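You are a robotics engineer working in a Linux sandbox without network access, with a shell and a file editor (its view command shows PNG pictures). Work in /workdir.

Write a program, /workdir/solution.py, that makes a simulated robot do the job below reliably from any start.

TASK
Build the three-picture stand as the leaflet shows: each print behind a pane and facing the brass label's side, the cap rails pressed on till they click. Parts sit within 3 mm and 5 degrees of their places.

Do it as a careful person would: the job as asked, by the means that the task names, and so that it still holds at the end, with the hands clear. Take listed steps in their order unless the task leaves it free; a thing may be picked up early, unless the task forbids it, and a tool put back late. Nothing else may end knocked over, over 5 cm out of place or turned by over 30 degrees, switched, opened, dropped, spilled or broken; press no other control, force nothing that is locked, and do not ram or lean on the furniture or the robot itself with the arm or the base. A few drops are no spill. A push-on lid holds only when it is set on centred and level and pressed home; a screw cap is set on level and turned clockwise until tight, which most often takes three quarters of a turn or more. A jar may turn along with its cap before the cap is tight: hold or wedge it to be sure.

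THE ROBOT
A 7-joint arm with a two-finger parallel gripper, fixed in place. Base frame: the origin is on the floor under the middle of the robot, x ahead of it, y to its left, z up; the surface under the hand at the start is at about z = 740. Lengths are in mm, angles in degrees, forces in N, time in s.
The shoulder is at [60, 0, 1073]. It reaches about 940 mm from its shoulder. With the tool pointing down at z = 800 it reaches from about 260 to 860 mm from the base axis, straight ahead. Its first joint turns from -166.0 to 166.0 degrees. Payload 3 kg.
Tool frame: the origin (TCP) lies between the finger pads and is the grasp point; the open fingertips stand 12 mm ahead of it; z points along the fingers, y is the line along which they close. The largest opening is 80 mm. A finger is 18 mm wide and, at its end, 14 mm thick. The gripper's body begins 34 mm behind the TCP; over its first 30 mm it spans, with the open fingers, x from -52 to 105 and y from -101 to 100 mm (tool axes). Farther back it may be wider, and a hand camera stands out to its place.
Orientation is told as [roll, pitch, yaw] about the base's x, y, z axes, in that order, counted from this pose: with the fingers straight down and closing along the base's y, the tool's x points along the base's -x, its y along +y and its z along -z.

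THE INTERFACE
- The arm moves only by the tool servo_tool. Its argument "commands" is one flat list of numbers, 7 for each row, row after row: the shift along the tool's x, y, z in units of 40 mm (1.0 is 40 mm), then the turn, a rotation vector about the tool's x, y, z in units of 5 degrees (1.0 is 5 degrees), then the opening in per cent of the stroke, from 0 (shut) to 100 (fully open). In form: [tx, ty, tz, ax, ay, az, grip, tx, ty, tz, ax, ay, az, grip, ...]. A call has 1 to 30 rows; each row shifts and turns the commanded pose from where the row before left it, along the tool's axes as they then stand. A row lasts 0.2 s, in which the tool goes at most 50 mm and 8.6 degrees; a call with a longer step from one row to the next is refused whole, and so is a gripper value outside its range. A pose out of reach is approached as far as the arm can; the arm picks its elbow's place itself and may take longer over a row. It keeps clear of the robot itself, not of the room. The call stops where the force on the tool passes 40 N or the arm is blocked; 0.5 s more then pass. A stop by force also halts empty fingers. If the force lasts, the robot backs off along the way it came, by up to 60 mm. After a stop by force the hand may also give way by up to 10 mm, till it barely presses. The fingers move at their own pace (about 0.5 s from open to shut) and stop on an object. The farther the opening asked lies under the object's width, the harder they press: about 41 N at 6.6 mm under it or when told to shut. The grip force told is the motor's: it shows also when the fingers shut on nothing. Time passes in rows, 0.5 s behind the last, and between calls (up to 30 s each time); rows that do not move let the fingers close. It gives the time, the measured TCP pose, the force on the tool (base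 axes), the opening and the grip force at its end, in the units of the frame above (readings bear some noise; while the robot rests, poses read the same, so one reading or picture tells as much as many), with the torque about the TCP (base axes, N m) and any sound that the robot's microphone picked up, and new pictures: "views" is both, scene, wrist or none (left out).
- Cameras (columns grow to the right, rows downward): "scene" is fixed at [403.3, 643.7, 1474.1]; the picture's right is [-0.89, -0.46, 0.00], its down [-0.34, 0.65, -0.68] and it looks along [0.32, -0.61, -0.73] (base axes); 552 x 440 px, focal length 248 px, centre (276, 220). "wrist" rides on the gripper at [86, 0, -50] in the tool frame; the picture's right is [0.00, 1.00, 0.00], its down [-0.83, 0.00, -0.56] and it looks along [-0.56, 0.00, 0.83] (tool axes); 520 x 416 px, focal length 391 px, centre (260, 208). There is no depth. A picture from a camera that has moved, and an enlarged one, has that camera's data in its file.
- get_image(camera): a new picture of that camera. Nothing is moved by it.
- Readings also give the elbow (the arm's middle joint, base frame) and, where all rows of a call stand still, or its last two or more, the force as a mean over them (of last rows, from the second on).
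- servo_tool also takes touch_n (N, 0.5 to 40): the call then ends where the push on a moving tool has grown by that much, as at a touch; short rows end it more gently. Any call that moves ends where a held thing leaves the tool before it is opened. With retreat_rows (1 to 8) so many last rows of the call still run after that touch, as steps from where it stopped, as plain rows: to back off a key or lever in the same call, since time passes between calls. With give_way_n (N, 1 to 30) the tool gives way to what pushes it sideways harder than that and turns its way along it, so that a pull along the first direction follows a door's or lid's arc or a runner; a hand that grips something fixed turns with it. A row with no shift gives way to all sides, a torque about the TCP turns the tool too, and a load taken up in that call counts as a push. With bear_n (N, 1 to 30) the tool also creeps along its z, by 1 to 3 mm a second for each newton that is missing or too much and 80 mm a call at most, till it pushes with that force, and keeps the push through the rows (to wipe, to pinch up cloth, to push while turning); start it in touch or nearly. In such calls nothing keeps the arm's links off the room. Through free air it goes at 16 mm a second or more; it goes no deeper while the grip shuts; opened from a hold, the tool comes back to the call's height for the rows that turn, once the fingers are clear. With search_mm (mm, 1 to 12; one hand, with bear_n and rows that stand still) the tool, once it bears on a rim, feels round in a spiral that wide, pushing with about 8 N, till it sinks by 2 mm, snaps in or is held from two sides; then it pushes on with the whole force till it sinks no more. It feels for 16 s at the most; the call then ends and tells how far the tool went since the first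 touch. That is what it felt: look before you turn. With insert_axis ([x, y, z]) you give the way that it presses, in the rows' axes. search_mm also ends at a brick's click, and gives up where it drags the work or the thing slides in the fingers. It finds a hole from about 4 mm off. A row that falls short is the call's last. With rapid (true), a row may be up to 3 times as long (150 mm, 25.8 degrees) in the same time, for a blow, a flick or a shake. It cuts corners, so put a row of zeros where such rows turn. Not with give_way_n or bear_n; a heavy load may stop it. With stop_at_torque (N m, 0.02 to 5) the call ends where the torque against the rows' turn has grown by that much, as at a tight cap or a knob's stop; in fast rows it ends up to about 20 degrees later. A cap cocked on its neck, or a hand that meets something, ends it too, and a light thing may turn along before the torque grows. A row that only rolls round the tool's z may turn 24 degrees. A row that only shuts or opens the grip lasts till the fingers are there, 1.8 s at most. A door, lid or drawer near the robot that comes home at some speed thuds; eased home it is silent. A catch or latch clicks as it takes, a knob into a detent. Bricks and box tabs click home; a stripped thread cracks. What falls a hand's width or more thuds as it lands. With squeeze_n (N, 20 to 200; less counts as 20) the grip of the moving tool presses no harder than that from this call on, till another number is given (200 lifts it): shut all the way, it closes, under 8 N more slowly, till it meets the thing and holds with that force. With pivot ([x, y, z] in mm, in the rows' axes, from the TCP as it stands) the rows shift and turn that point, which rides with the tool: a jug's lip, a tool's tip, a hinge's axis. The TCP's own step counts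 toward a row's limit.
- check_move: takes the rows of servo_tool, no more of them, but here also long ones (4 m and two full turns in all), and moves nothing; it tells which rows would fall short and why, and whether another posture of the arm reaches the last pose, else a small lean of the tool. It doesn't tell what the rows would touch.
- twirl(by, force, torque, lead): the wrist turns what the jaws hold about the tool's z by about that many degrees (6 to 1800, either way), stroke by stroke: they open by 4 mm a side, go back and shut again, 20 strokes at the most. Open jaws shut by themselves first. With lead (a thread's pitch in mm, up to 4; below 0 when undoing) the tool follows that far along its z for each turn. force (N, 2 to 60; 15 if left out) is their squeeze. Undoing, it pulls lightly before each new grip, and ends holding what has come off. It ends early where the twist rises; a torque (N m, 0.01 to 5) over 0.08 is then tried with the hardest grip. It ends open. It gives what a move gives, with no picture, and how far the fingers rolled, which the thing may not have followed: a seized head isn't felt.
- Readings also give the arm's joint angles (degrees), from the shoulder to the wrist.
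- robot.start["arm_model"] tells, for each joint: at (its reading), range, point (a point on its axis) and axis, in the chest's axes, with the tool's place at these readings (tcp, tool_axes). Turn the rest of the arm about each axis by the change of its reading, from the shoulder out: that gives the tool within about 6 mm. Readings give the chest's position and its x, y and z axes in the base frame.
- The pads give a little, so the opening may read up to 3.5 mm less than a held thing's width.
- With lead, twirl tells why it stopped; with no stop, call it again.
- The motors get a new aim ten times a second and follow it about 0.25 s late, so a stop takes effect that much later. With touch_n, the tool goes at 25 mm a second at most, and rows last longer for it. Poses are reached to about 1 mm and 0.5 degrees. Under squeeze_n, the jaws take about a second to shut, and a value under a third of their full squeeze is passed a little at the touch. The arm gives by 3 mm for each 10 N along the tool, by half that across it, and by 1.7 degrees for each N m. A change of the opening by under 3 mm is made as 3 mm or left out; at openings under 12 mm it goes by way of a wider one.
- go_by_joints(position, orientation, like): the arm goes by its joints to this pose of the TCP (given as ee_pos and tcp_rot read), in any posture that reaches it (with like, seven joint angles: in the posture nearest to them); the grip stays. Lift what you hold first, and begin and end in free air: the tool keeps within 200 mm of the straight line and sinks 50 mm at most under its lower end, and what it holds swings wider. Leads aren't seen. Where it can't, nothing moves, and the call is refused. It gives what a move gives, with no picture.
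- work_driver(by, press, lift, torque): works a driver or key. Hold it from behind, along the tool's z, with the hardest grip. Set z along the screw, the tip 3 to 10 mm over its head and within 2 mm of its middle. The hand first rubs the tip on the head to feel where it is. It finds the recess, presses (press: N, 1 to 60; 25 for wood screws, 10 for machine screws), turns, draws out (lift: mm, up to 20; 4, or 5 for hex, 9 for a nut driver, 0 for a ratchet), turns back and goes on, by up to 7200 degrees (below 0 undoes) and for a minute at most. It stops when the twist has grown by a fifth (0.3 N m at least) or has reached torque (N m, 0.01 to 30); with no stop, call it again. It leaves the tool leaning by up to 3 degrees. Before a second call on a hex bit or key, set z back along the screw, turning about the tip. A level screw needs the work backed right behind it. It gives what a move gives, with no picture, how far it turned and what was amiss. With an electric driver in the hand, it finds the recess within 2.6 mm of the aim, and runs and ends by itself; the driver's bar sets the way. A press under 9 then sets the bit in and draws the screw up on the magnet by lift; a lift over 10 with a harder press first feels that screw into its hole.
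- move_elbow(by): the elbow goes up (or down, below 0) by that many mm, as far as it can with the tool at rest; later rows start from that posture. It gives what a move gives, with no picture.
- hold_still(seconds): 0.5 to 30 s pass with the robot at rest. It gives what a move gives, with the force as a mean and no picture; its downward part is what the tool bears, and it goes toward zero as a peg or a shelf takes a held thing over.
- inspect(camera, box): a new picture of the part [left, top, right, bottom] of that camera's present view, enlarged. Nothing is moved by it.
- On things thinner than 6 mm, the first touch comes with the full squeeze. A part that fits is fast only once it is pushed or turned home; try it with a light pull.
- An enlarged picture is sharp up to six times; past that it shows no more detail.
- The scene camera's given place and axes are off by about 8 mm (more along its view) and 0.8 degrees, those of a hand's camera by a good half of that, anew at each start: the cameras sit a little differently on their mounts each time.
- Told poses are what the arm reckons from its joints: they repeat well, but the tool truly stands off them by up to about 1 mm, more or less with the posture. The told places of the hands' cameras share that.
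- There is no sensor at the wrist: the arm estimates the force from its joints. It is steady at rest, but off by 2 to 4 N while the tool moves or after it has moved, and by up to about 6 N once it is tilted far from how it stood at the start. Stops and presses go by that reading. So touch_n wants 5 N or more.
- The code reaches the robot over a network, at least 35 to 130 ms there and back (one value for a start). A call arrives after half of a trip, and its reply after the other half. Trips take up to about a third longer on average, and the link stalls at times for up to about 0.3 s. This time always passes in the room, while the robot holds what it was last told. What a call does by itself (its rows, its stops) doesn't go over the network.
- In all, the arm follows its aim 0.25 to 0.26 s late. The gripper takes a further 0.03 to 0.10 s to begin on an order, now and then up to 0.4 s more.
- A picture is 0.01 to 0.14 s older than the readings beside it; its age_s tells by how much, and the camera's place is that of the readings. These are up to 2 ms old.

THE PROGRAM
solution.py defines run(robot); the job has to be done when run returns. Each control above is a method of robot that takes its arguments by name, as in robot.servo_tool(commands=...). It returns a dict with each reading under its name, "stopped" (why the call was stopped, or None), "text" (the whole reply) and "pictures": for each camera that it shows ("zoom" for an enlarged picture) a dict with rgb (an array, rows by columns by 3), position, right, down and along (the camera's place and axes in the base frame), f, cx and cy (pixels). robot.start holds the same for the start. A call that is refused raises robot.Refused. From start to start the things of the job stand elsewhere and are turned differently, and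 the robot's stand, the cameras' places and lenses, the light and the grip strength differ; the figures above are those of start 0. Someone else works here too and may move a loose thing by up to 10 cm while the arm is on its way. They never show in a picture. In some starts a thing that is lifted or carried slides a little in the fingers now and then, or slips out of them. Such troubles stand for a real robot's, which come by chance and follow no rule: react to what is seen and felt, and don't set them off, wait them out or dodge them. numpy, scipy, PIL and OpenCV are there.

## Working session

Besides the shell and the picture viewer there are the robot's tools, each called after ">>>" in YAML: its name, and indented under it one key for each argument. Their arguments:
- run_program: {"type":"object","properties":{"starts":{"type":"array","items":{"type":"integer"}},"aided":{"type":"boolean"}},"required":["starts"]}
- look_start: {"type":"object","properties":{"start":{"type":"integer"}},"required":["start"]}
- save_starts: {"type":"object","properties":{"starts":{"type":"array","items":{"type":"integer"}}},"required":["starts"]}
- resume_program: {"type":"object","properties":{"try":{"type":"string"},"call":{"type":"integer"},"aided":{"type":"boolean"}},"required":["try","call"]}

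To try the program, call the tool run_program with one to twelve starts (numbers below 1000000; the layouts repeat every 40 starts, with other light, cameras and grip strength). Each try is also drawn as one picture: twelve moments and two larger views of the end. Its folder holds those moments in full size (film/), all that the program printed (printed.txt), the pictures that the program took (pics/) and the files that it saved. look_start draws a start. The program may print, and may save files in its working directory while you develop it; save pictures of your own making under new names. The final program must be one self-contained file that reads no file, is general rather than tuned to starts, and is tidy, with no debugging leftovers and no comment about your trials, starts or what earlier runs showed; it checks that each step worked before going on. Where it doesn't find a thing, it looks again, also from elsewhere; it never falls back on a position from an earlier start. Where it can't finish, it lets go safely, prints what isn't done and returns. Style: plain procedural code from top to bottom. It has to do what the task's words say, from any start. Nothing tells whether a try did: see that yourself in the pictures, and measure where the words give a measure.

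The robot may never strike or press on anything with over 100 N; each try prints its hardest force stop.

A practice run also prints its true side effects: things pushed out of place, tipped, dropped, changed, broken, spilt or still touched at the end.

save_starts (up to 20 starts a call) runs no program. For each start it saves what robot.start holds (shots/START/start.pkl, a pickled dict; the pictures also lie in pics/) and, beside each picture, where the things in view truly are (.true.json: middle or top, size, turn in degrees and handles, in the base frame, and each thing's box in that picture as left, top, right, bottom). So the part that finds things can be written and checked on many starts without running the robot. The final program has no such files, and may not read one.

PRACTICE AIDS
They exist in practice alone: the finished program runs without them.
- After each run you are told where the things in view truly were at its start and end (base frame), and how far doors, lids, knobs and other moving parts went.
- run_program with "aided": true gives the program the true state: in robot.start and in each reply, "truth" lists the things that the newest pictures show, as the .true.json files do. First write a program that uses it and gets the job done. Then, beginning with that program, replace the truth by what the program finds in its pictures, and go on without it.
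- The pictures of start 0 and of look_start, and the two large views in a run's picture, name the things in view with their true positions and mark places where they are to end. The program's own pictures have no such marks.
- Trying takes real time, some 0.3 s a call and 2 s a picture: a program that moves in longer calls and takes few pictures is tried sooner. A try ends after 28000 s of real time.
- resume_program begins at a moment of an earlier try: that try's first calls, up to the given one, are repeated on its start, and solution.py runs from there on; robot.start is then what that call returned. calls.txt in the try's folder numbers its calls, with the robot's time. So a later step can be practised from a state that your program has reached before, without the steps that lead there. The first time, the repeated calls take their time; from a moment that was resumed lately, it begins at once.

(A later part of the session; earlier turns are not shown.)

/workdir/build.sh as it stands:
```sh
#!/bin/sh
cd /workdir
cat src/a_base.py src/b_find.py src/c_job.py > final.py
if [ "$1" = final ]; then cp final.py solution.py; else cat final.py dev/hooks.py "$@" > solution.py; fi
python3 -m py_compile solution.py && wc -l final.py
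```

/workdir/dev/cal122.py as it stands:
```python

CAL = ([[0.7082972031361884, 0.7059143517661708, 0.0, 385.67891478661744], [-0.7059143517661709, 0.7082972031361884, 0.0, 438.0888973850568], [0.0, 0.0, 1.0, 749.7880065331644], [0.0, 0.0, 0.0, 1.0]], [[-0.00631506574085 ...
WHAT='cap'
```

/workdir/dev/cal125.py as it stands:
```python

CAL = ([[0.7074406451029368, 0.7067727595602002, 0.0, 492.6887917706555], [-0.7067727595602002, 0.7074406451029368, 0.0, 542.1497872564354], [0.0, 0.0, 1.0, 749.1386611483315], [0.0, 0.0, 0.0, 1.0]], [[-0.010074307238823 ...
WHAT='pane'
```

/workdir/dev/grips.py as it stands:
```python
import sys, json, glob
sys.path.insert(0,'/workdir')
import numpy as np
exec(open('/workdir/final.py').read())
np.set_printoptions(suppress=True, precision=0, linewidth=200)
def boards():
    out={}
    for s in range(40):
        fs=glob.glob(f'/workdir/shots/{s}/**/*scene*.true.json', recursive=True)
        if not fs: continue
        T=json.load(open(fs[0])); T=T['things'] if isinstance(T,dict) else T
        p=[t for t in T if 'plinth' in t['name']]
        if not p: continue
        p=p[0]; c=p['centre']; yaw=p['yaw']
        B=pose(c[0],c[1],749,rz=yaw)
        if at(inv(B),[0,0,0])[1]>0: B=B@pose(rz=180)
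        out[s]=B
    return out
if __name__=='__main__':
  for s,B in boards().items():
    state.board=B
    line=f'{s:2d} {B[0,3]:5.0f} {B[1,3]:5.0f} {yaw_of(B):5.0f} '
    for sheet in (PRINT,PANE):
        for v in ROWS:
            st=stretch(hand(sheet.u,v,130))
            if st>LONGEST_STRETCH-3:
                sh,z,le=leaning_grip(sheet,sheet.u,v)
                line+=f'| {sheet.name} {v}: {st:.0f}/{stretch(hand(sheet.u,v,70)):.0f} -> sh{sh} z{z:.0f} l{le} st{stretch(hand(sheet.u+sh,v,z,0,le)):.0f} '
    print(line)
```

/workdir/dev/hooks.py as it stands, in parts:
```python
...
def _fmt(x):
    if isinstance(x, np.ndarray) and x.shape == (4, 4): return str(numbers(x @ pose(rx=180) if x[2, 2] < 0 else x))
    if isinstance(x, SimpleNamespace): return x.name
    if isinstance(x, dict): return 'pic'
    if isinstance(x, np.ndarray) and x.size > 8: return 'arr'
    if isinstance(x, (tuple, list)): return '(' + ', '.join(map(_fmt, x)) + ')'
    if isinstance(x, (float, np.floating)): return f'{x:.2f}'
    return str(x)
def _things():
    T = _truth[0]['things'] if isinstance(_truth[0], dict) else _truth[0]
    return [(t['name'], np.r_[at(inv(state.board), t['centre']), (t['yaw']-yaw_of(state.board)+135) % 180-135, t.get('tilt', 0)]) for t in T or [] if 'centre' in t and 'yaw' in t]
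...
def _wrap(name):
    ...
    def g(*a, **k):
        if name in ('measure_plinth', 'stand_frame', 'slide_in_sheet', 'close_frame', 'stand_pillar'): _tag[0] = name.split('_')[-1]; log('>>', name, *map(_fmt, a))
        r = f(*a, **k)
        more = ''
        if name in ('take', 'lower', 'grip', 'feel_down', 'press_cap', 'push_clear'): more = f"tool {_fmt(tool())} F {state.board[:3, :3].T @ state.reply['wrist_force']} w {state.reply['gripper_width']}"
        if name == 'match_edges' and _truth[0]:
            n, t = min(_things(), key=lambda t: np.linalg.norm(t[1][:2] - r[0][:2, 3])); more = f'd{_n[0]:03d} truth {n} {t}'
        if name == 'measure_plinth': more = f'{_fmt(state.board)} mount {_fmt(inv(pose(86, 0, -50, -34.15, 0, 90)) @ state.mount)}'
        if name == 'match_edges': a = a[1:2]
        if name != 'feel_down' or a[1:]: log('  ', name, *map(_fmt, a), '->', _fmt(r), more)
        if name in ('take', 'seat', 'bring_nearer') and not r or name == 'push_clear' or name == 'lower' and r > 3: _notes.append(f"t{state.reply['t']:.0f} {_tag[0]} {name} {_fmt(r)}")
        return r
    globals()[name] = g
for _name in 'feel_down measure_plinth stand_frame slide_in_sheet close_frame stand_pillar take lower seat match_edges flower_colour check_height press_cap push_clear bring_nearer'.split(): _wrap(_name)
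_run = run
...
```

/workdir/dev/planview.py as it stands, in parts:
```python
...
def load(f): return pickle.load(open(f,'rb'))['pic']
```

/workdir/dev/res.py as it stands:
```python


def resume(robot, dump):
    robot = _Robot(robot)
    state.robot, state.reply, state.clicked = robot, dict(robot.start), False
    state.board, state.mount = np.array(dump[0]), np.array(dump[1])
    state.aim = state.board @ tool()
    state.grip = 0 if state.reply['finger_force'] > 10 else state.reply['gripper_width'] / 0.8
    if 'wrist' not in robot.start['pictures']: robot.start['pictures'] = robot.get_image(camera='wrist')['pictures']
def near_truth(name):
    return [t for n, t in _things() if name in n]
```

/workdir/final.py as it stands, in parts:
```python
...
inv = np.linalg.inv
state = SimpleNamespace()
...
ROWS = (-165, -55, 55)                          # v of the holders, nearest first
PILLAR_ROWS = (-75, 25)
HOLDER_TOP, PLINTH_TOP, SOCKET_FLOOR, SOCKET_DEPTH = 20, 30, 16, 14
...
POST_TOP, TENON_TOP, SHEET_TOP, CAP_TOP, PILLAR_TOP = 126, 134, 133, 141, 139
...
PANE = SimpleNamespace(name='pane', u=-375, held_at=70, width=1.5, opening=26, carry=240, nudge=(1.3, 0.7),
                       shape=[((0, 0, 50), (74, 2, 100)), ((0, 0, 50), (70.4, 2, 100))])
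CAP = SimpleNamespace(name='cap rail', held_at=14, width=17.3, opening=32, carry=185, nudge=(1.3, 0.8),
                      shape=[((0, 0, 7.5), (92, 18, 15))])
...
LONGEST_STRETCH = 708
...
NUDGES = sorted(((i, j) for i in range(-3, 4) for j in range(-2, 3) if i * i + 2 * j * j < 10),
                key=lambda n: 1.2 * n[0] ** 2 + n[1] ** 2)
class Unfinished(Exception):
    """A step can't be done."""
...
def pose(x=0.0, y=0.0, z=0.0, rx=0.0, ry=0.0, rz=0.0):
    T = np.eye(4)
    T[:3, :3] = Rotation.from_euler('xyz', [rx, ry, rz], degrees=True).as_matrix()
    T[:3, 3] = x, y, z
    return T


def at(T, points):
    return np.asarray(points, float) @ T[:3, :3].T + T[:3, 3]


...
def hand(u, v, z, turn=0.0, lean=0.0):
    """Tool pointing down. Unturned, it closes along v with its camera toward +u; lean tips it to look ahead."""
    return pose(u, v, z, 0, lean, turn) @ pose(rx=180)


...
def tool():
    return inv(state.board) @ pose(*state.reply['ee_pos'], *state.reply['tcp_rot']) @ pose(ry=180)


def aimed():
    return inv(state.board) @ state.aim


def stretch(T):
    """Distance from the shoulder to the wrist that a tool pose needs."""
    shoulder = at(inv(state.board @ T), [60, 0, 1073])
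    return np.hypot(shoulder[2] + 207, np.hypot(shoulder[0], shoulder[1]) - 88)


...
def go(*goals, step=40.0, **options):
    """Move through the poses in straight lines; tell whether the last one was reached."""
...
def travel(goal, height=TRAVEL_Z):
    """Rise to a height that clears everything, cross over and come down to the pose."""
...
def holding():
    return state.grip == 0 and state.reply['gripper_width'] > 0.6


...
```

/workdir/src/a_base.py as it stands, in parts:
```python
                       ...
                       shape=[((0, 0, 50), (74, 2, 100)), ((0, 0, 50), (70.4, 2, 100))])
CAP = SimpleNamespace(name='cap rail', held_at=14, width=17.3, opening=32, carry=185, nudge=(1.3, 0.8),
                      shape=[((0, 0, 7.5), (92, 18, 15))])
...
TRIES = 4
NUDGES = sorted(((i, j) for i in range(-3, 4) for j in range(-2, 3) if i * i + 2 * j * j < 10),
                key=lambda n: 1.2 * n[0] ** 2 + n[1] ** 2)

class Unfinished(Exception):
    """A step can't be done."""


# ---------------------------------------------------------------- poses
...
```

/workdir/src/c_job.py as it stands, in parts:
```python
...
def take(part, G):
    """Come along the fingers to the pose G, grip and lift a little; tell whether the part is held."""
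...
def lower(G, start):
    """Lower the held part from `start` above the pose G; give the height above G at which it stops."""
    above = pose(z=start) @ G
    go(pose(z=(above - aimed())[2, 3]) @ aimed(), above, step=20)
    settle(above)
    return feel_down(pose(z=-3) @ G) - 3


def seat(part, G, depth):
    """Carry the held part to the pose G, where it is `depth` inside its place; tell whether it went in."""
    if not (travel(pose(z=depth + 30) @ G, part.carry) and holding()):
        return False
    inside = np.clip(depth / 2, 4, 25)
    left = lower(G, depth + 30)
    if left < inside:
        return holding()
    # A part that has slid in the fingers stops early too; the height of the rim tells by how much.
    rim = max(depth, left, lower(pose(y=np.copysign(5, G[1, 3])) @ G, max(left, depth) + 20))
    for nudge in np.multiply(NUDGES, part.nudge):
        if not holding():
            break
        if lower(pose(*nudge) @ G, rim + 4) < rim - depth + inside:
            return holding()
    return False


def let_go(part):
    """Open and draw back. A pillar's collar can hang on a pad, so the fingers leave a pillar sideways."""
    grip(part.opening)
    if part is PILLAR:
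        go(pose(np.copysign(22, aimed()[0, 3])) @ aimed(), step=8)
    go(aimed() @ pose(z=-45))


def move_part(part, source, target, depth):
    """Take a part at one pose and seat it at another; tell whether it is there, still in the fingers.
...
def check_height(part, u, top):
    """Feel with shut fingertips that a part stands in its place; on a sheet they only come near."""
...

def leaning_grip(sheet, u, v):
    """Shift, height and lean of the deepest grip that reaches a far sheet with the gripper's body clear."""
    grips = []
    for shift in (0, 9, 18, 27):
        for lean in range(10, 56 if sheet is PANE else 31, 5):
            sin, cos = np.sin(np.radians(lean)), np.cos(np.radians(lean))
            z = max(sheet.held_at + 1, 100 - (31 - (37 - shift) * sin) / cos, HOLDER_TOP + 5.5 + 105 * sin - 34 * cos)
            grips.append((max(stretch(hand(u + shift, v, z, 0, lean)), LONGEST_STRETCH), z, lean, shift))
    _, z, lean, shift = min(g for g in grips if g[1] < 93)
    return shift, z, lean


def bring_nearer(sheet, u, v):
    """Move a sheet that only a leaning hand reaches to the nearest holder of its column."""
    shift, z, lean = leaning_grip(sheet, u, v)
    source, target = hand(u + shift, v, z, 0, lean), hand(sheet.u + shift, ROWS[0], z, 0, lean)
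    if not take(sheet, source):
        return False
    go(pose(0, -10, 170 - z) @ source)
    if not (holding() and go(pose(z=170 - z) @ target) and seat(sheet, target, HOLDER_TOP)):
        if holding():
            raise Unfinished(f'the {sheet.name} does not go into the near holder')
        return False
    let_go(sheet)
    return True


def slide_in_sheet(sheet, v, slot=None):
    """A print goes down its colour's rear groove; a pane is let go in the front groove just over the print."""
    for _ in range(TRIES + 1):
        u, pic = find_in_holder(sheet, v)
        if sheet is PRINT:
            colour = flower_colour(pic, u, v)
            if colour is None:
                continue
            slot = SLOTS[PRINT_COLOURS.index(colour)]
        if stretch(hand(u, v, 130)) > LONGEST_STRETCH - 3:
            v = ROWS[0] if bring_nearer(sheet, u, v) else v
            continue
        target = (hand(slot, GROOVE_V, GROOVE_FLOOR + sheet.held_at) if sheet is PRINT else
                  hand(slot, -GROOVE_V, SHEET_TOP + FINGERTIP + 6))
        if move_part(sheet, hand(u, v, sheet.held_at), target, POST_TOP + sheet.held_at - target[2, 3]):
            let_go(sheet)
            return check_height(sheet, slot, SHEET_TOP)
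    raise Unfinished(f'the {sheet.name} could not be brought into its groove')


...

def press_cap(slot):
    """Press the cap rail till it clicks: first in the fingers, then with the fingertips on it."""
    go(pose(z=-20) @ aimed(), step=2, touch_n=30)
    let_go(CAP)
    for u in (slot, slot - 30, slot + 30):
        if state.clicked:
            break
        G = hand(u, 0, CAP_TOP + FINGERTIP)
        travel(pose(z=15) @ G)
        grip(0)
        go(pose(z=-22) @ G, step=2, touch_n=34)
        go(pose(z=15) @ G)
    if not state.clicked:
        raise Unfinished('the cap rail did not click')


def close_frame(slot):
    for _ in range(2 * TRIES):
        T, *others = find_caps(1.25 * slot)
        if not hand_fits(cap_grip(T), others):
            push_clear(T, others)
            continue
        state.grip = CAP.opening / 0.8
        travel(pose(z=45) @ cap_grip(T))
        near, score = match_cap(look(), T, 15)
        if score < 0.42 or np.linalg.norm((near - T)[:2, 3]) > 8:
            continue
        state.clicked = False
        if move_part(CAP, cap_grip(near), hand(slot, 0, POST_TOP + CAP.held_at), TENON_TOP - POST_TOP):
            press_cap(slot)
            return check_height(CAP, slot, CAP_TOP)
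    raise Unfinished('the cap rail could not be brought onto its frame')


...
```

```bash
cd /workdir; python3 - <<'EOF'
p='src/c_job.py'; s=open(p).read()
old=s[s.index('def seat(part, G, depth):'):s.index('def let_go(part):')]
new='''def press_home():
    """Press the held part down; tell whether it clicked."""
    go(pose(z=-20) @ aimed(), step=2, touch_n=30)
    return state.clicked


def seat(part, G, depth):
    """Carry the held part to the pose G, where it is `depth` inside its place; tell whether it went in."""
    if not (travel(pose(z=depth + 45) @ G, part.carry) and holding()):
        return False
    inside, must_click = np.clip(depth / 2, 4, 25), part is CAP and depth > 0
    state.clicked = False
    left = lower(G, depth + 45)
    if left < inside and (not must_click or press_home()):
        return holding()
    # A part that has slid in the fingers stops early too; the height of the rim tells by how much.
    rim = max(depth, left, lower(pose(y=np.copysign(5, G[1, 3])) @ G, max(left, depth) + 20))
    for nudge in np.multiply(NUDGES, part.nudge):
        if not holding():
            break
        if lower(pose(*nudge) @ G, rim + 4) < rim - depth + inside and (not must_click or press_home()):
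            return holding()
    return False


'''
s=s.replace(old,new)
old=s[s.index('def press_cap(slot):'):s.index('def close_frame(slot):')]
s=s.replace(old,'')
s=s.replace('''        state.clicked = False
        if move_part(CAP''','''        if move_part(CAP''').replace('''            press_cap(slot)
''','''            let_go(CAP)
''')
old=s[s.index('def leaning_grip('):s.index('def slide_in_sheet(')]
new='''def leaning_grip(sheet, u, v):
    """Shift, height and lean of a grip that reaches a far sheet with the gripper's body clear.

    It is deep enough and as near the sheet's middle as can be, so that the sheet hangs straight.
    """
    grips = []
    for shift, lean in product((0, 9, 18, 27), range(10, 56 if sheet is PANE else 31, 5)):
        sin, cos = np.sin(np.radians(lean)), np.cos(np.radians(lean))
        z = max(sheet.held_at + 1, 100 - (31 - (37 - shift) * sin) / cos, HOLDER_TOP + 5.5 + 105 * sin - 34 * cos)
        if z < 93:
            grips.append((max(stretch(hand(u + shift, v, z, 0, lean)), LONGEST_STRETCH), max(z, 84), shift, z, lean))
    return min(grips)[2:]


def bring_nearer(sheet, u, v):
    """Move a sheet that only a leaning hand reaches to the nearest holder of its column."""
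    shift, z, lean = leaning_grip(sheet, u, v)
    source, target = hand(u + shift, v, z, 0, lean), hand(sheet.u + shift, ROWS[0], z, 0, lean)
    if not take(sheet, source):
        return False
    go(pose(0, -10, 170 - z) @ source)
    if not (holding() and go(pose(z=170 - z) @ target) and seat(sheet, target, HOLDER_TOP)):
        if holding():
            raise Unfinished(f'the {sheet.name} does not go into the near holder')
        return False
    # A sheet that has swung round in the fingers stands on a corner, and needs room to fall back on its edge.
    if tool()[2, 3] > z + 12:
        go(pose(-1.3 * shift, 0, 2) @ aimed(), step=6, touch_n=10)
    let_go(sheet)
    return True


'''
s=s.replace(old,new)
open(p,'w').write(s)
EOF
sed -i 's/check_height press_cap push_clear/check_height press_home push_clear/; s/'"'"'press_cap'"'"'/'"'"'press_home'"'"'/' dev/hooks.py
python3 - <<'EOF'
p='/workdir/dev/hooks.py'; s=open(p).read()
s=s.replace("if name in ('take', 'seat', 'bring_nearer') and not r","if name in ('take', 'seat', 'bring_nearer', 'press_home') and not r")
open(p,'w').write(s)
EOF
cat > dev/y.py <<'EOF'

def st(tag):
    for cam in ('wrist', 'scene'):
        r = state.robot.get_image(camera=cam)
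        T = [t for n, t in _things() if WHAT in n]
        if T: print(tag, cam, _fmt(tool()), min(T, key=lambda t: np.linalg.norm(t[:2] - tool()[:2, 3]))); return
def run(robot):
    resume(robot, CAL); _tag[0] = 'x'
    st('start'); print(press_home()); st('pressed')
    _travel = travel
    print(seat(CAP, hand(-0.6, 0, 140), 8)); st('seated'); let_go(CAP); check_height(CAP, 0, CAP_TOP); st('end')
    print(*_notes, sep='\n')
EOF
./build.sh dev/res.py dev/cal122.py dev/y.py; python3 dev/grips.py
```

```text
800 final.py
 0   682    85   -90 | pane 55: 731/732 -> sh0 z78 l15 st705 
 2   387   436   -45 
 3   351   472   -45 
 4   493   401   -45 
 5   493   542   -45 | print 55: 731/733 -> sh0 z80 l20 st707 | pane 55: 783/784 -> sh27 z92 l55 st713 
 6   115   582     0 
 8   422   542   -45 | print 55: 710/711 -> sh0 z75 l10 st695 | pane 55: 769/770 -> sh9 z83 l40 st706 
 9   422   542   -45 | print 55: 710/711 -> sh0 z75 l10 st695 | pane 55: 769/770 -> sh9 z83 l40 st706 
11   387   507   -45 | pane 55: 729/731 -> sh0 z78 l15 st701 
12   458   436   -45 
13   493   472   -45 | pane 55: 715/717 -> sh0 z75 l10 st700 
14   422   472   -45 
15   422   472   -45 
16   582    85   -90 
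19   387   436   -45 
20   422   542   -45 | print 55: 710/711 -> sh0 z75 l10 st695 | pane 55: 769/770 -> sh9 z83 l40 st706 
21   422   472   -45 
22   387   507   -45 | pane 55: 729/731 -> sh0 z78 l15 st701 
24   493   542   -45 | print 55: 731/733 -> sh0 z80 l20 st707 | pane 55: 783/784 -> sh27 z92 l55 st713 
30   493   472   -45 | pane 55: 715/717 -> sh0 z75 l10 st700 
33   422   542   -45 | print 55: 710/711 -> sh0 z75 l10 st695 | pane 55: 769/770 -> sh9 z83 l40 st706 
36   387   507   -45 | pane 55: 729/731 -> sh0 z78 l15 st701 
38   351   472   -45 
```

>>> resume_program:
  try: "051_start122"
  call: 245
  aided: true

```text
start 122: the program ran to its end; ended at 476 s after 75 calls; force stops 0; side effects: none; picture: runs/055_start122/film.png
truly, at the start (base frame, mm): grooved gilt frame middle [613.0, 288.0, 808.0], turned -45.0 degrees; red flower print middle [161.0, 586.0, 799.0], turned -45.0 degrees; acrylic pane middle [161.0, 741.0, 799.0], turned -45.0 degrees; grooved gilt frame middle [535.0, 210.0, 808.0], turned -45.0 degrees; blue flower print middle [84.0, 508.0, 799.0], turned -45.0 degrees; acrylic pane middle [84.0, 664.0, 799.0], turned -45.0 degrees; grooved gilt frame middle [457.0, 132.0, 808.0], turned -45.0 degrees; yellow flower print middle [239.0, 664.0, 799.0], turned -45.0 degrees; acrylic pane middle [6.0, 586.0, 799.0], turned -45.0 degrees; brass pillar middle [670.0, 189.0, 810.0], turned -45.0 degrees; brass pillar middle [599.0, 118.0, 810.0], turned -45.0 degrees; cap rail middle [176.0, 428.0, 756.0], turned -161.0 degrees; cap rail middle [284.0, 334.0, 756.0], turned -48.0 degrees; cap rail middle [386.0, 225.0, 756.0], turned 102.0 degrees
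truly, at the end (base frame, mm): grooved gilt frame middle [315.0, 509.0, 824.0], turned -45.0 degrees; red flower print middle [317.0, 511.0, 832.0], turned -45.0 degrees; acrylic pane middle [458.0, 362.0, 832.0], turned -45.0 degrees; grooved gilt frame middle [387.0, 436.0, 824.0], turned -45.0 degrees; blue flower print middle [389.0, 438.0, 832.0], turned -45.0 degrees; acrylic pane middle [386.0, 435.0, 832.0], turned -45.0 degrees; grooved gilt frame middle [459.0, 364.0, 824.0], turned -45.0 degrees; yellow flower print middle [461.0, 365.0, 832.0], turned -45.0 degrees; acrylic pane middle [313.0, 508.0, 832.0], turned -45.0 degrees; cap rail middle [315.0, 509.0, 883.0], turned -45.0 degrees; cap rail middle [387.0, 436.0, 883.0], turned -45.0 degrees; cap rail middle [386.0, 225.0, 756.0], turned 102.0 degrees; walnut plinth middle [387.0, 437.0, 764.0], turned -45.0 degrees; mantel job board middle [348.0, 397.0, 754.0], turned -45.0 degrees; leaflet middle [576.0, 582.0, 873.0], turned -42.0 degrees
start wrist [  0.6  -0.3 145.    0.1   0.1   0. ] [  0.3   0.2 140.2  -0.1   4. ]
False
pressed wrist [ -0.1   1.4 141.2   0.5   0.3   0. ] [ -1.1   1.6 137.2  -0.1   5. ]
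True
seated wrist [  2.6   0.4 131.1   0.1   0.5   0.2] [  2.4   0.9 133.2  -0.1   1. ]
end wrist [  0.6  -0.7 177.9   0.1  -0.2   0.2] [  2.4  -0.5 133.2  -0.1   0. ]
t383 x press_home False
t391 x press_home False
t396 x lower 7.61
t401 x press_home False
t406 x press_home False
t414 x press_home False
t421 x press_home False
t427 x press_home False
t431 x press_home False
t437 x press_home False
t443 x press_home False
t449 x press_home False
t454 x press_home False
t458 x press_home False
t463 x press_home False
```

```bash
cd /workdir; sed -n 1,34p runs/052_start122/log.txt | cut -c1-190; python3 - <<'EOF'
import glob,pickle,json,re
import numpy as np
exec(open('/workdir/final.py').read())
np.set_printoptions(suppress=True, precision=1, linewidth=200)
E=[]
for r in sorted(glob.glob('/workdir/runs/0[3-5]*_start*')):
    fs=sorted(glob.glob(r+'/d01[0-1]_frame.pkl'))
    if not fs: continue
    try: d=pickle.load(open(fs[0],'rb'))
    except Exception as e: continue
    s=int(r.split('start')[-1])%40
    T=json.load(open(f'/workdir/shots/{s}/pics/000_scene.true.json'))['things']
    pts=[];nom=[]
    B=d['board']
    for t in T:
        if 'centre' not in t: continue
        p=at(inv(B),t['centre'])
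        for key,u,vs in (('frame',265,ROWS),('print',-265,ROWS),('pane',-375,ROWS),('pillar',375,PILLAR_ROWS)):
            if key in t['name']:
                v=min(vs,key=lambda v:abs(v-p[1])); pts.append(p[:2]-[u,v]); nom.append([u,v])
    pts=np.array(pts); nom=np.array(nom)
    A=np.vstack([np.c_[np.ones(len(nom)),np.zeros(len(nom)),-nom[:,1]],np.c_[np.zeros(len(nom)),np.ones(len(nom)),nom[:,0]]])
    x=np.linalg.lstsq(A,np.r_[pts[:,0],pts[:,1]],rcond=None)[0]
    E.append([x[0],x[1],np.degrees(x[2])]); print(r.split('/')[-1],np.round(E[-1],2),end=' | ')
E=np.array(E); print(); print(len(E),E.mean(0).round(2),E.std(0).round(2),abs(E).max(0))
EOF
```

```text
[0 #1] >> measure_plinth
[32 #28]    measure_plinth -> None [385.7 438.1 749.8   0.    0.  -44.9] mount [-2.6 -4.5 -6.1 -0.4  0.4  0.7]
[32 #28] >> stand_frame -165 102
[39 #32]    match_edges [ 265. -165.    0.    0.    0.    0.] -> ([ 266.4 -166.3    0.     0.     0.    -0.4], 0.46) d010 truth grooved gilt frame [ 266.6 -166.5   58.2   -0.1    0. ]
[47 #38]    take frame [ 226.9 -165.    90.    -0.     0.   -90. ] -> True tool [ 226.7 -165.7  114.6    0.     0.   -90.2] F [-1.3  1.9  0.4] w 12.6
[54 #41]    lower [ 62.5   0.  106.   -0.    0.  -90. ] 44 -> -0.99 tool [ 62.4  -0.2 105.    0.    0.  -90.2] F [ 1.1 -1.1  5.9] w 12.6
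[54 #41]    seat frame [ 62.5   0.  106.   -0.    0.  -90. ] 14 -> True 
[62 #46]    feel_down [141.5   0.  140.5  -0.    0.  -90. ] 12 -> 4.91 tool [141.6   0.9 145.4  -0.2   0.2 -90. ] F [-0.5  0.8 10.4] w 0.0
[62 #47]    check_height frame 141.50 134 -> None 
[62 #47]    stand_frame -165 102 -> None 
[62 #47] >> stand_frame -55 0
[66 #51]    match_edges [265. -55.   0.   0.   0.   0.] -> ([265.9 -55.3   0.    0.    0.    0.7], 0.43) d011 truth grooved gilt frame [266.8 -56.1  58.2  -0.1   0. ]
[74 #57]    take frame [226.4 -55.   90.   -0.    0.  -90. ] -> True tool [226.6 -55.1 114.5  -0.1   0.1 -90. ] F [ 0.4 -0.4 -1.8] w 12.6
[82 #60]    lower [-39.5   0.  106.   -0.    0.  -90. ] 44 -> -0.69 tool [-39.2  -0.4 105.3  -0.1   0.  -90. ] F [3.1 0.7 1. ] w 12.6
[82 #60]    seat frame [-39.5   0.  106.   -0.    0.  -90. ] 14 -> True 
[90 #65]    feel_down [ 39.5   0.  140.5  -0.    0.  -90. ] 12 -> 5.01 tool [ 39.6   0.9 145.5  -0.1   0.2 -90. ] F [ 1.   0.4 10.6] w 0.0
[90 #66]    check_height frame 39.50 134 -> None 
[90 #66]    stand_frame -55 0 -> None 
[90 #66] >> stand_frame 55 -102
[94 #70]    match_edges [265.  55.   0.   0.   0.   0.] -> ([265.2  54.1   0.    0.    0.    0.1], 0.48) d012 truth grooved gilt frame [267.   54.2  58.2  -0.1   0. ]
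[102 #76]    take frame [225.7  55.   90.   -0.    0.  -90. ] -> True tool [225.5  55.  114.5  -0.1   0.1 -90. ] F [ 0.1  1.6 -1.4] w 12.6
[111 #80]    lower [-141.5    0.   106.    -0.     0.   -90. ] 44 -> 10.21 tool [-141.3   -0.   116.2   -0.1    0.1  -90. ] F [ 0.9 -1.5  1.3] w 12.6
[114 #82]    lower [-141.5    5.   106.    -0.     0.   -90. ] 34 -> 13.61 tool [-141.4    5.8  119.6   -0.1    0.1  -90. ] F [1.1 0.5 2.5] w 12.6
[117 #84]    lower [-141.5    0.   106.    -0.     0.   -90. ] 18 -> -0.39 tool [-141.6   -0.2  105.6   -0.1    0.1  -90. ] F [ 0.5 -0.4  2.2] w 12.6
[117 #84]    seat frame [-141.5    0.   106.    -0.     0.   -90. ] 14 -> True 
[125 #89]    feel_down [-62.5   0.  140.5  -0.    0.  -90. ] 12 -> 5.11 tool [-62.1   1.4 145.6  -0.1   0.4 -90. ] F [ 1.5  0.9 11.4] w 0.0
[125 #90]    check_height frame -62.50 134 -> None 
[125 #90]    stand_frame 55 -102 -> None 
[125 #90] >> slide_in_sheet print -165
[130 #94]    match_edges [-265. -165.    0.    0.    0.    0.] -> ([-265.  -163.7    0.     0.     0.    -0.3], 0.57) d013 truth blue flower print [-263.  -163.4   49.2   -0.1    2. ]
[130 #94]    flower_colour pic -265.00 -165 -> blue 
[141 #101]    take print [-265. -165.   70.   -0.    0.    0.] -> True tool [-264.9 -165.    95.3    0.2    0.     0. ] F [ 1.3  1.2 -0.6] w 1.6
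[152 #105]    lower [  0.    2.2 103.   -0.    0.    0. ] 123.00 -> 0.21 tool [ -0.7   2.6 103.2   0.2   0.    0. ] F [1.6 0.4 6.2] w 1.6
[152 #105]    seat print [  0.    2.2 103.   -0.    0.    0. ] 93.00 -> True 
031_start0 [0.1 0.5 0. ] | 031_start11 [-0.   0.6 -0.1] | 031_start18 [-0.4  0.3 -0.1] | 031_start20 [ 0.   0.8 -0.1] | 031_start23 [-1.4 -0.  -0. ] | 031_start41 [ 0.2  0.6 -0.1] | 031_start6 [-0.4  0.4  0. ] | 031_start7 [ 1.4  1.6 -0.1] | 032_start0 [ 0.1  0.6 -0.1] | 032_start15 [-0.   0.5 -0. ] | 032_start18 [-0.4  0.5 -0.1] | 032_start19 [ 0.1  0.6 -0.2] | 032_start20 [-0.1  0.7 -0.1] | 032_start21 [-0.2  1.1 -0.1] | 032_start22 [ 0.3  0.8 -0.1] | 032_start23 [-1.2 -0.1 -0.1] | 032_start25 [-0.1  0.6 -0.1] | 032_start26 [-0.3  0.8 -0.1] | 032_start27 [-0.5 -0.4 -0.1] | 032_start28 [-0.7  0.5  0. ] | 033_start29 [ 0.2  0.8 -0.1] | 033_start30 [ 0.3  0.4 -0.1] | 033_start32 [ 0.1  0.7 -0.1] | 033_start33 [ 0.3  0.6 -0.1] | 033_start34 [0.5 0.7 0. ] | 033_start35 [ 0.9  0.6 -0.1] | 033_start36 [ 0.3  0.5 -0.2] | 033_start37 [-0.2  1.  -0. ] | 033_start38 [ 0.4  0.6 -0.1] | 033_start39 [ 0.2  1.2 -0.1] | 033_start46 [-0.2  0.3 -0.1] | 033_start56 [ 0.4  0.4 -0.1] | 040_start80 [ 0.7  1.4 -0.2] | 040_start81 [ 0.2  0.8 -0.2] | 040_start82 [ 0.6  1.7 -0.2] | 040_start83 [-0.2  0.9 -0.1] | 040_start84 [ 0.1  0.7 -0.2] | 040_start85 [-0.1  0.7 -0.1] | 040_start86 [ 0.2  0.  -0. ] | 040_start87 [ 0.3  1.  -0.1] | 040_start88 [ 0.5  0.7 -0.2] | 040_start89 [ 0.5  0.4 -0.2] | 040_start90 [ 0.5  0.8 -0. ] | 040_start91 [ 0.9  0.5 -0.1] | 048_start100 [-0.1  0.7 -0.1] | 048_start101 [-0.7  0.9 -0.1] | 048_start102 [-1.5 -0.3 -0.1] | 048_start103 [ 0.9  0.7 -0.1] | 048_start92 [ 0.5  0.5 -0.1] | 048_start93 [ 0.1  0.4 -0.1] | 048_start94 [-0.   0.2 -0.1] | 048_start95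 [ 0.5  0.8 -0.1] | 048_start96 [ 0.7  0.3 -0.2] | 048_start97 [-0.9 -0.  -0.1] | 048_start98 [-0.7  0.  -0.1] | 048_start99 [-0.1  0.7 -0.1] | 052_start122 [ 2.   0.2 -0.2] | 052_start125 [ 0.1  1.1 -0.1] | 052_start126 [ 0.7  0.7 -0.2] | 
59 [ 0.1  0.6 -0.1] [0.6 0.4 0.1] [2.  1.7 0.2]
```

```bash
cd /workdir; python3 - <<'EOF'
p='src/a_base.py'; s=open(p).read()
old=s[s.index('NUDGES = sorted('):s.index('\n\n\nclass Unfinished')]
s=s.replace(old,"NUDGES = [(i, j) for i in range(-3, 4) for j in range(-2, 3) if i * i + 2 * j * j < 12]")
s=s.replace("carry=185, nudge=(1.3, 0.8)","carry=185, nudge=(1.1, 1.6)")
open(p,'w').write(s)
p='src/c_job.py'; s=open(p).read()
s=s.replace("for nudge in np.multiply(NUDGES, part.nudge):","for nudge in sorted(np.multiply(NUDGES, part.nudge), key=np.linalg.norm):")
open(p,'w').write(s)
EOF
cat > dev/y.py <<'EOF'

def st(tag):
    for cam in ('wrist', 'scene'):
        r = state.robot.get_image(camera=cam)
        T = [t for n, t in _things() if WHAT in n]
        if T: print(tag, cam, _fmt(tool()), min(T, key=lambda t: np.linalg.norm(t[:2] - tool()[:2, 3]))); return
def run(robot):
    resume(robot, CAL); _tag[0] = 'x'
    st('start'); sheet = PANE; shift, z, lean = 27, 92, 55
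    target = hand(sheet.u + shift, ROWS[0], z, 0, lean)
    print(seat(sheet, target, HOLDER_TOP)); st('seated')
    if tool()[2, 3] > z + 12:
        go(pose(-1.3 * shift, 0, 2) @ aimed(), step=6, touch_n=10); st('shifted')
    let_go(sheet); st('free')
    try: slide_in_sheet(PANE, -165, 102)
    except Unfinished as e: print(e)
    print(*_notes, sep='\n')
EOF
./build.sh dev/res.py dev/cal125.py dev/y.py
```

```text
799 final.py
```

>>> resume_program:
  try: "051_start125"
  call: 211
  aided: true

```text
start 125: the program ran to its end; ended at 387 s after 37 calls; force stops 0; side effects: none; picture: runs/056_start125/film.png
truly, at the start (base frame, mm): grooved gilt frame middle [719.0, 394.0, 808.0], turned -45.0 degrees; red flower print middle [268.0, 692.0, 799.0], turned -45.0 degrees; acrylic pane middle [268.0, 847.0, 799.0], turned -45.0 degrees; grooved gilt frame middle [641.0, 316.0, 808.0], turned -45.0 degrees; blue flower print middle [190.0, 614.0, 799.0], turned -45.0 degrees; acrylic pane middle [190.0, 770.0, 799.0], turned -45.0 degrees; grooved gilt frame middle [564.0, 238.0, 808.0], turned -45.0 degrees; yellow flower print middle [345.0, 770.0, 799.0], turned -45.0 degrees; acrylic pane middle [112.0, 692.0, 799.0], turned -45.0 degrees; brass pillar middle [776.0, 295.0, 810.0], turned -45.0 degrees; brass pillar middle [705.0, 224.0, 810.0], turned -45.0 degrees; cap rail middle [302.0, 528.0, 756.0], turned -41.0 degrees; cap rail middle [406.0, 433.0, 756.0], turned -153.0 degrees; cap rail middle [456.0, 356.0, 756.0], turned -171.0 degrees
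truly, at the end (base frame, mm): grooved gilt frame middle [421.0, 615.0, 824.0], turned -45.0 degrees; red flower print middle [422.0, 617.0, 832.0], turned -45.0 degrees; acrylic pane middle [563.0, 468.0, 832.0], turned -45.0 degrees; grooved gilt frame middle [493.0, 542.0, 824.0], turned -45.0 degrees; blue flower print middle [495.0, 544.0, 832.0], turned -44.0 degrees; acrylic pane middle [491.0, 541.0, 832.0], turned -44.0 degrees; grooved gilt frame middle [565.0, 470.0, 824.0], turned -45.0 degrees; yellow flower print middle [567.0, 472.0, 832.0], turned -45.0 degrees; acrylic pane middle [419.0, 613.0, 832.0], turned -45.0 degrees; cap rail middle [302.0, 528.0, 756.0], turned -41.0 degrees; cap rail middle [406.0, 433.0, 756.0], turned -153.0 degrees; cap rail middle [456.0, 356.0, 756.0], turned -171.0 degrees; walnut plinth middle [493.0, 542.0, 764.0], turned -45.0 degrees; mantel job board middle [454.0, 503.0, 754.0], turned -45.0 degrees; leaflet middle [706.0, 759.0, 873.0], turned -58.0 degrees
start wrist [-347.9 -166.6  169.4    0.3   55.1    0.2] [-349.1 -166.6  100.9   -0.    32. ]
True
seated wrist [-348.4 -165.5  130.5    0.2   55.1    0.2] [-349.1 -165.2   61.9   -0.    32. ]
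shifted wrist [-383.6 -165.9  132.2    0.2   55.1    0.2] [-383.  -165.2   63.9   -0.    33. ]
free wrist [-346.7 -165.5  157.6    0.2   55.1    0.2] [-349.8 -164.5   49.9   -0.     0. ]
t339 x lower 38.36
t342 x lower 58.36
t344 x lower 58.26
t347 x lower 38.46
```

```bash
cd /workdir; ./build.sh
```

```text
799 final.py
```

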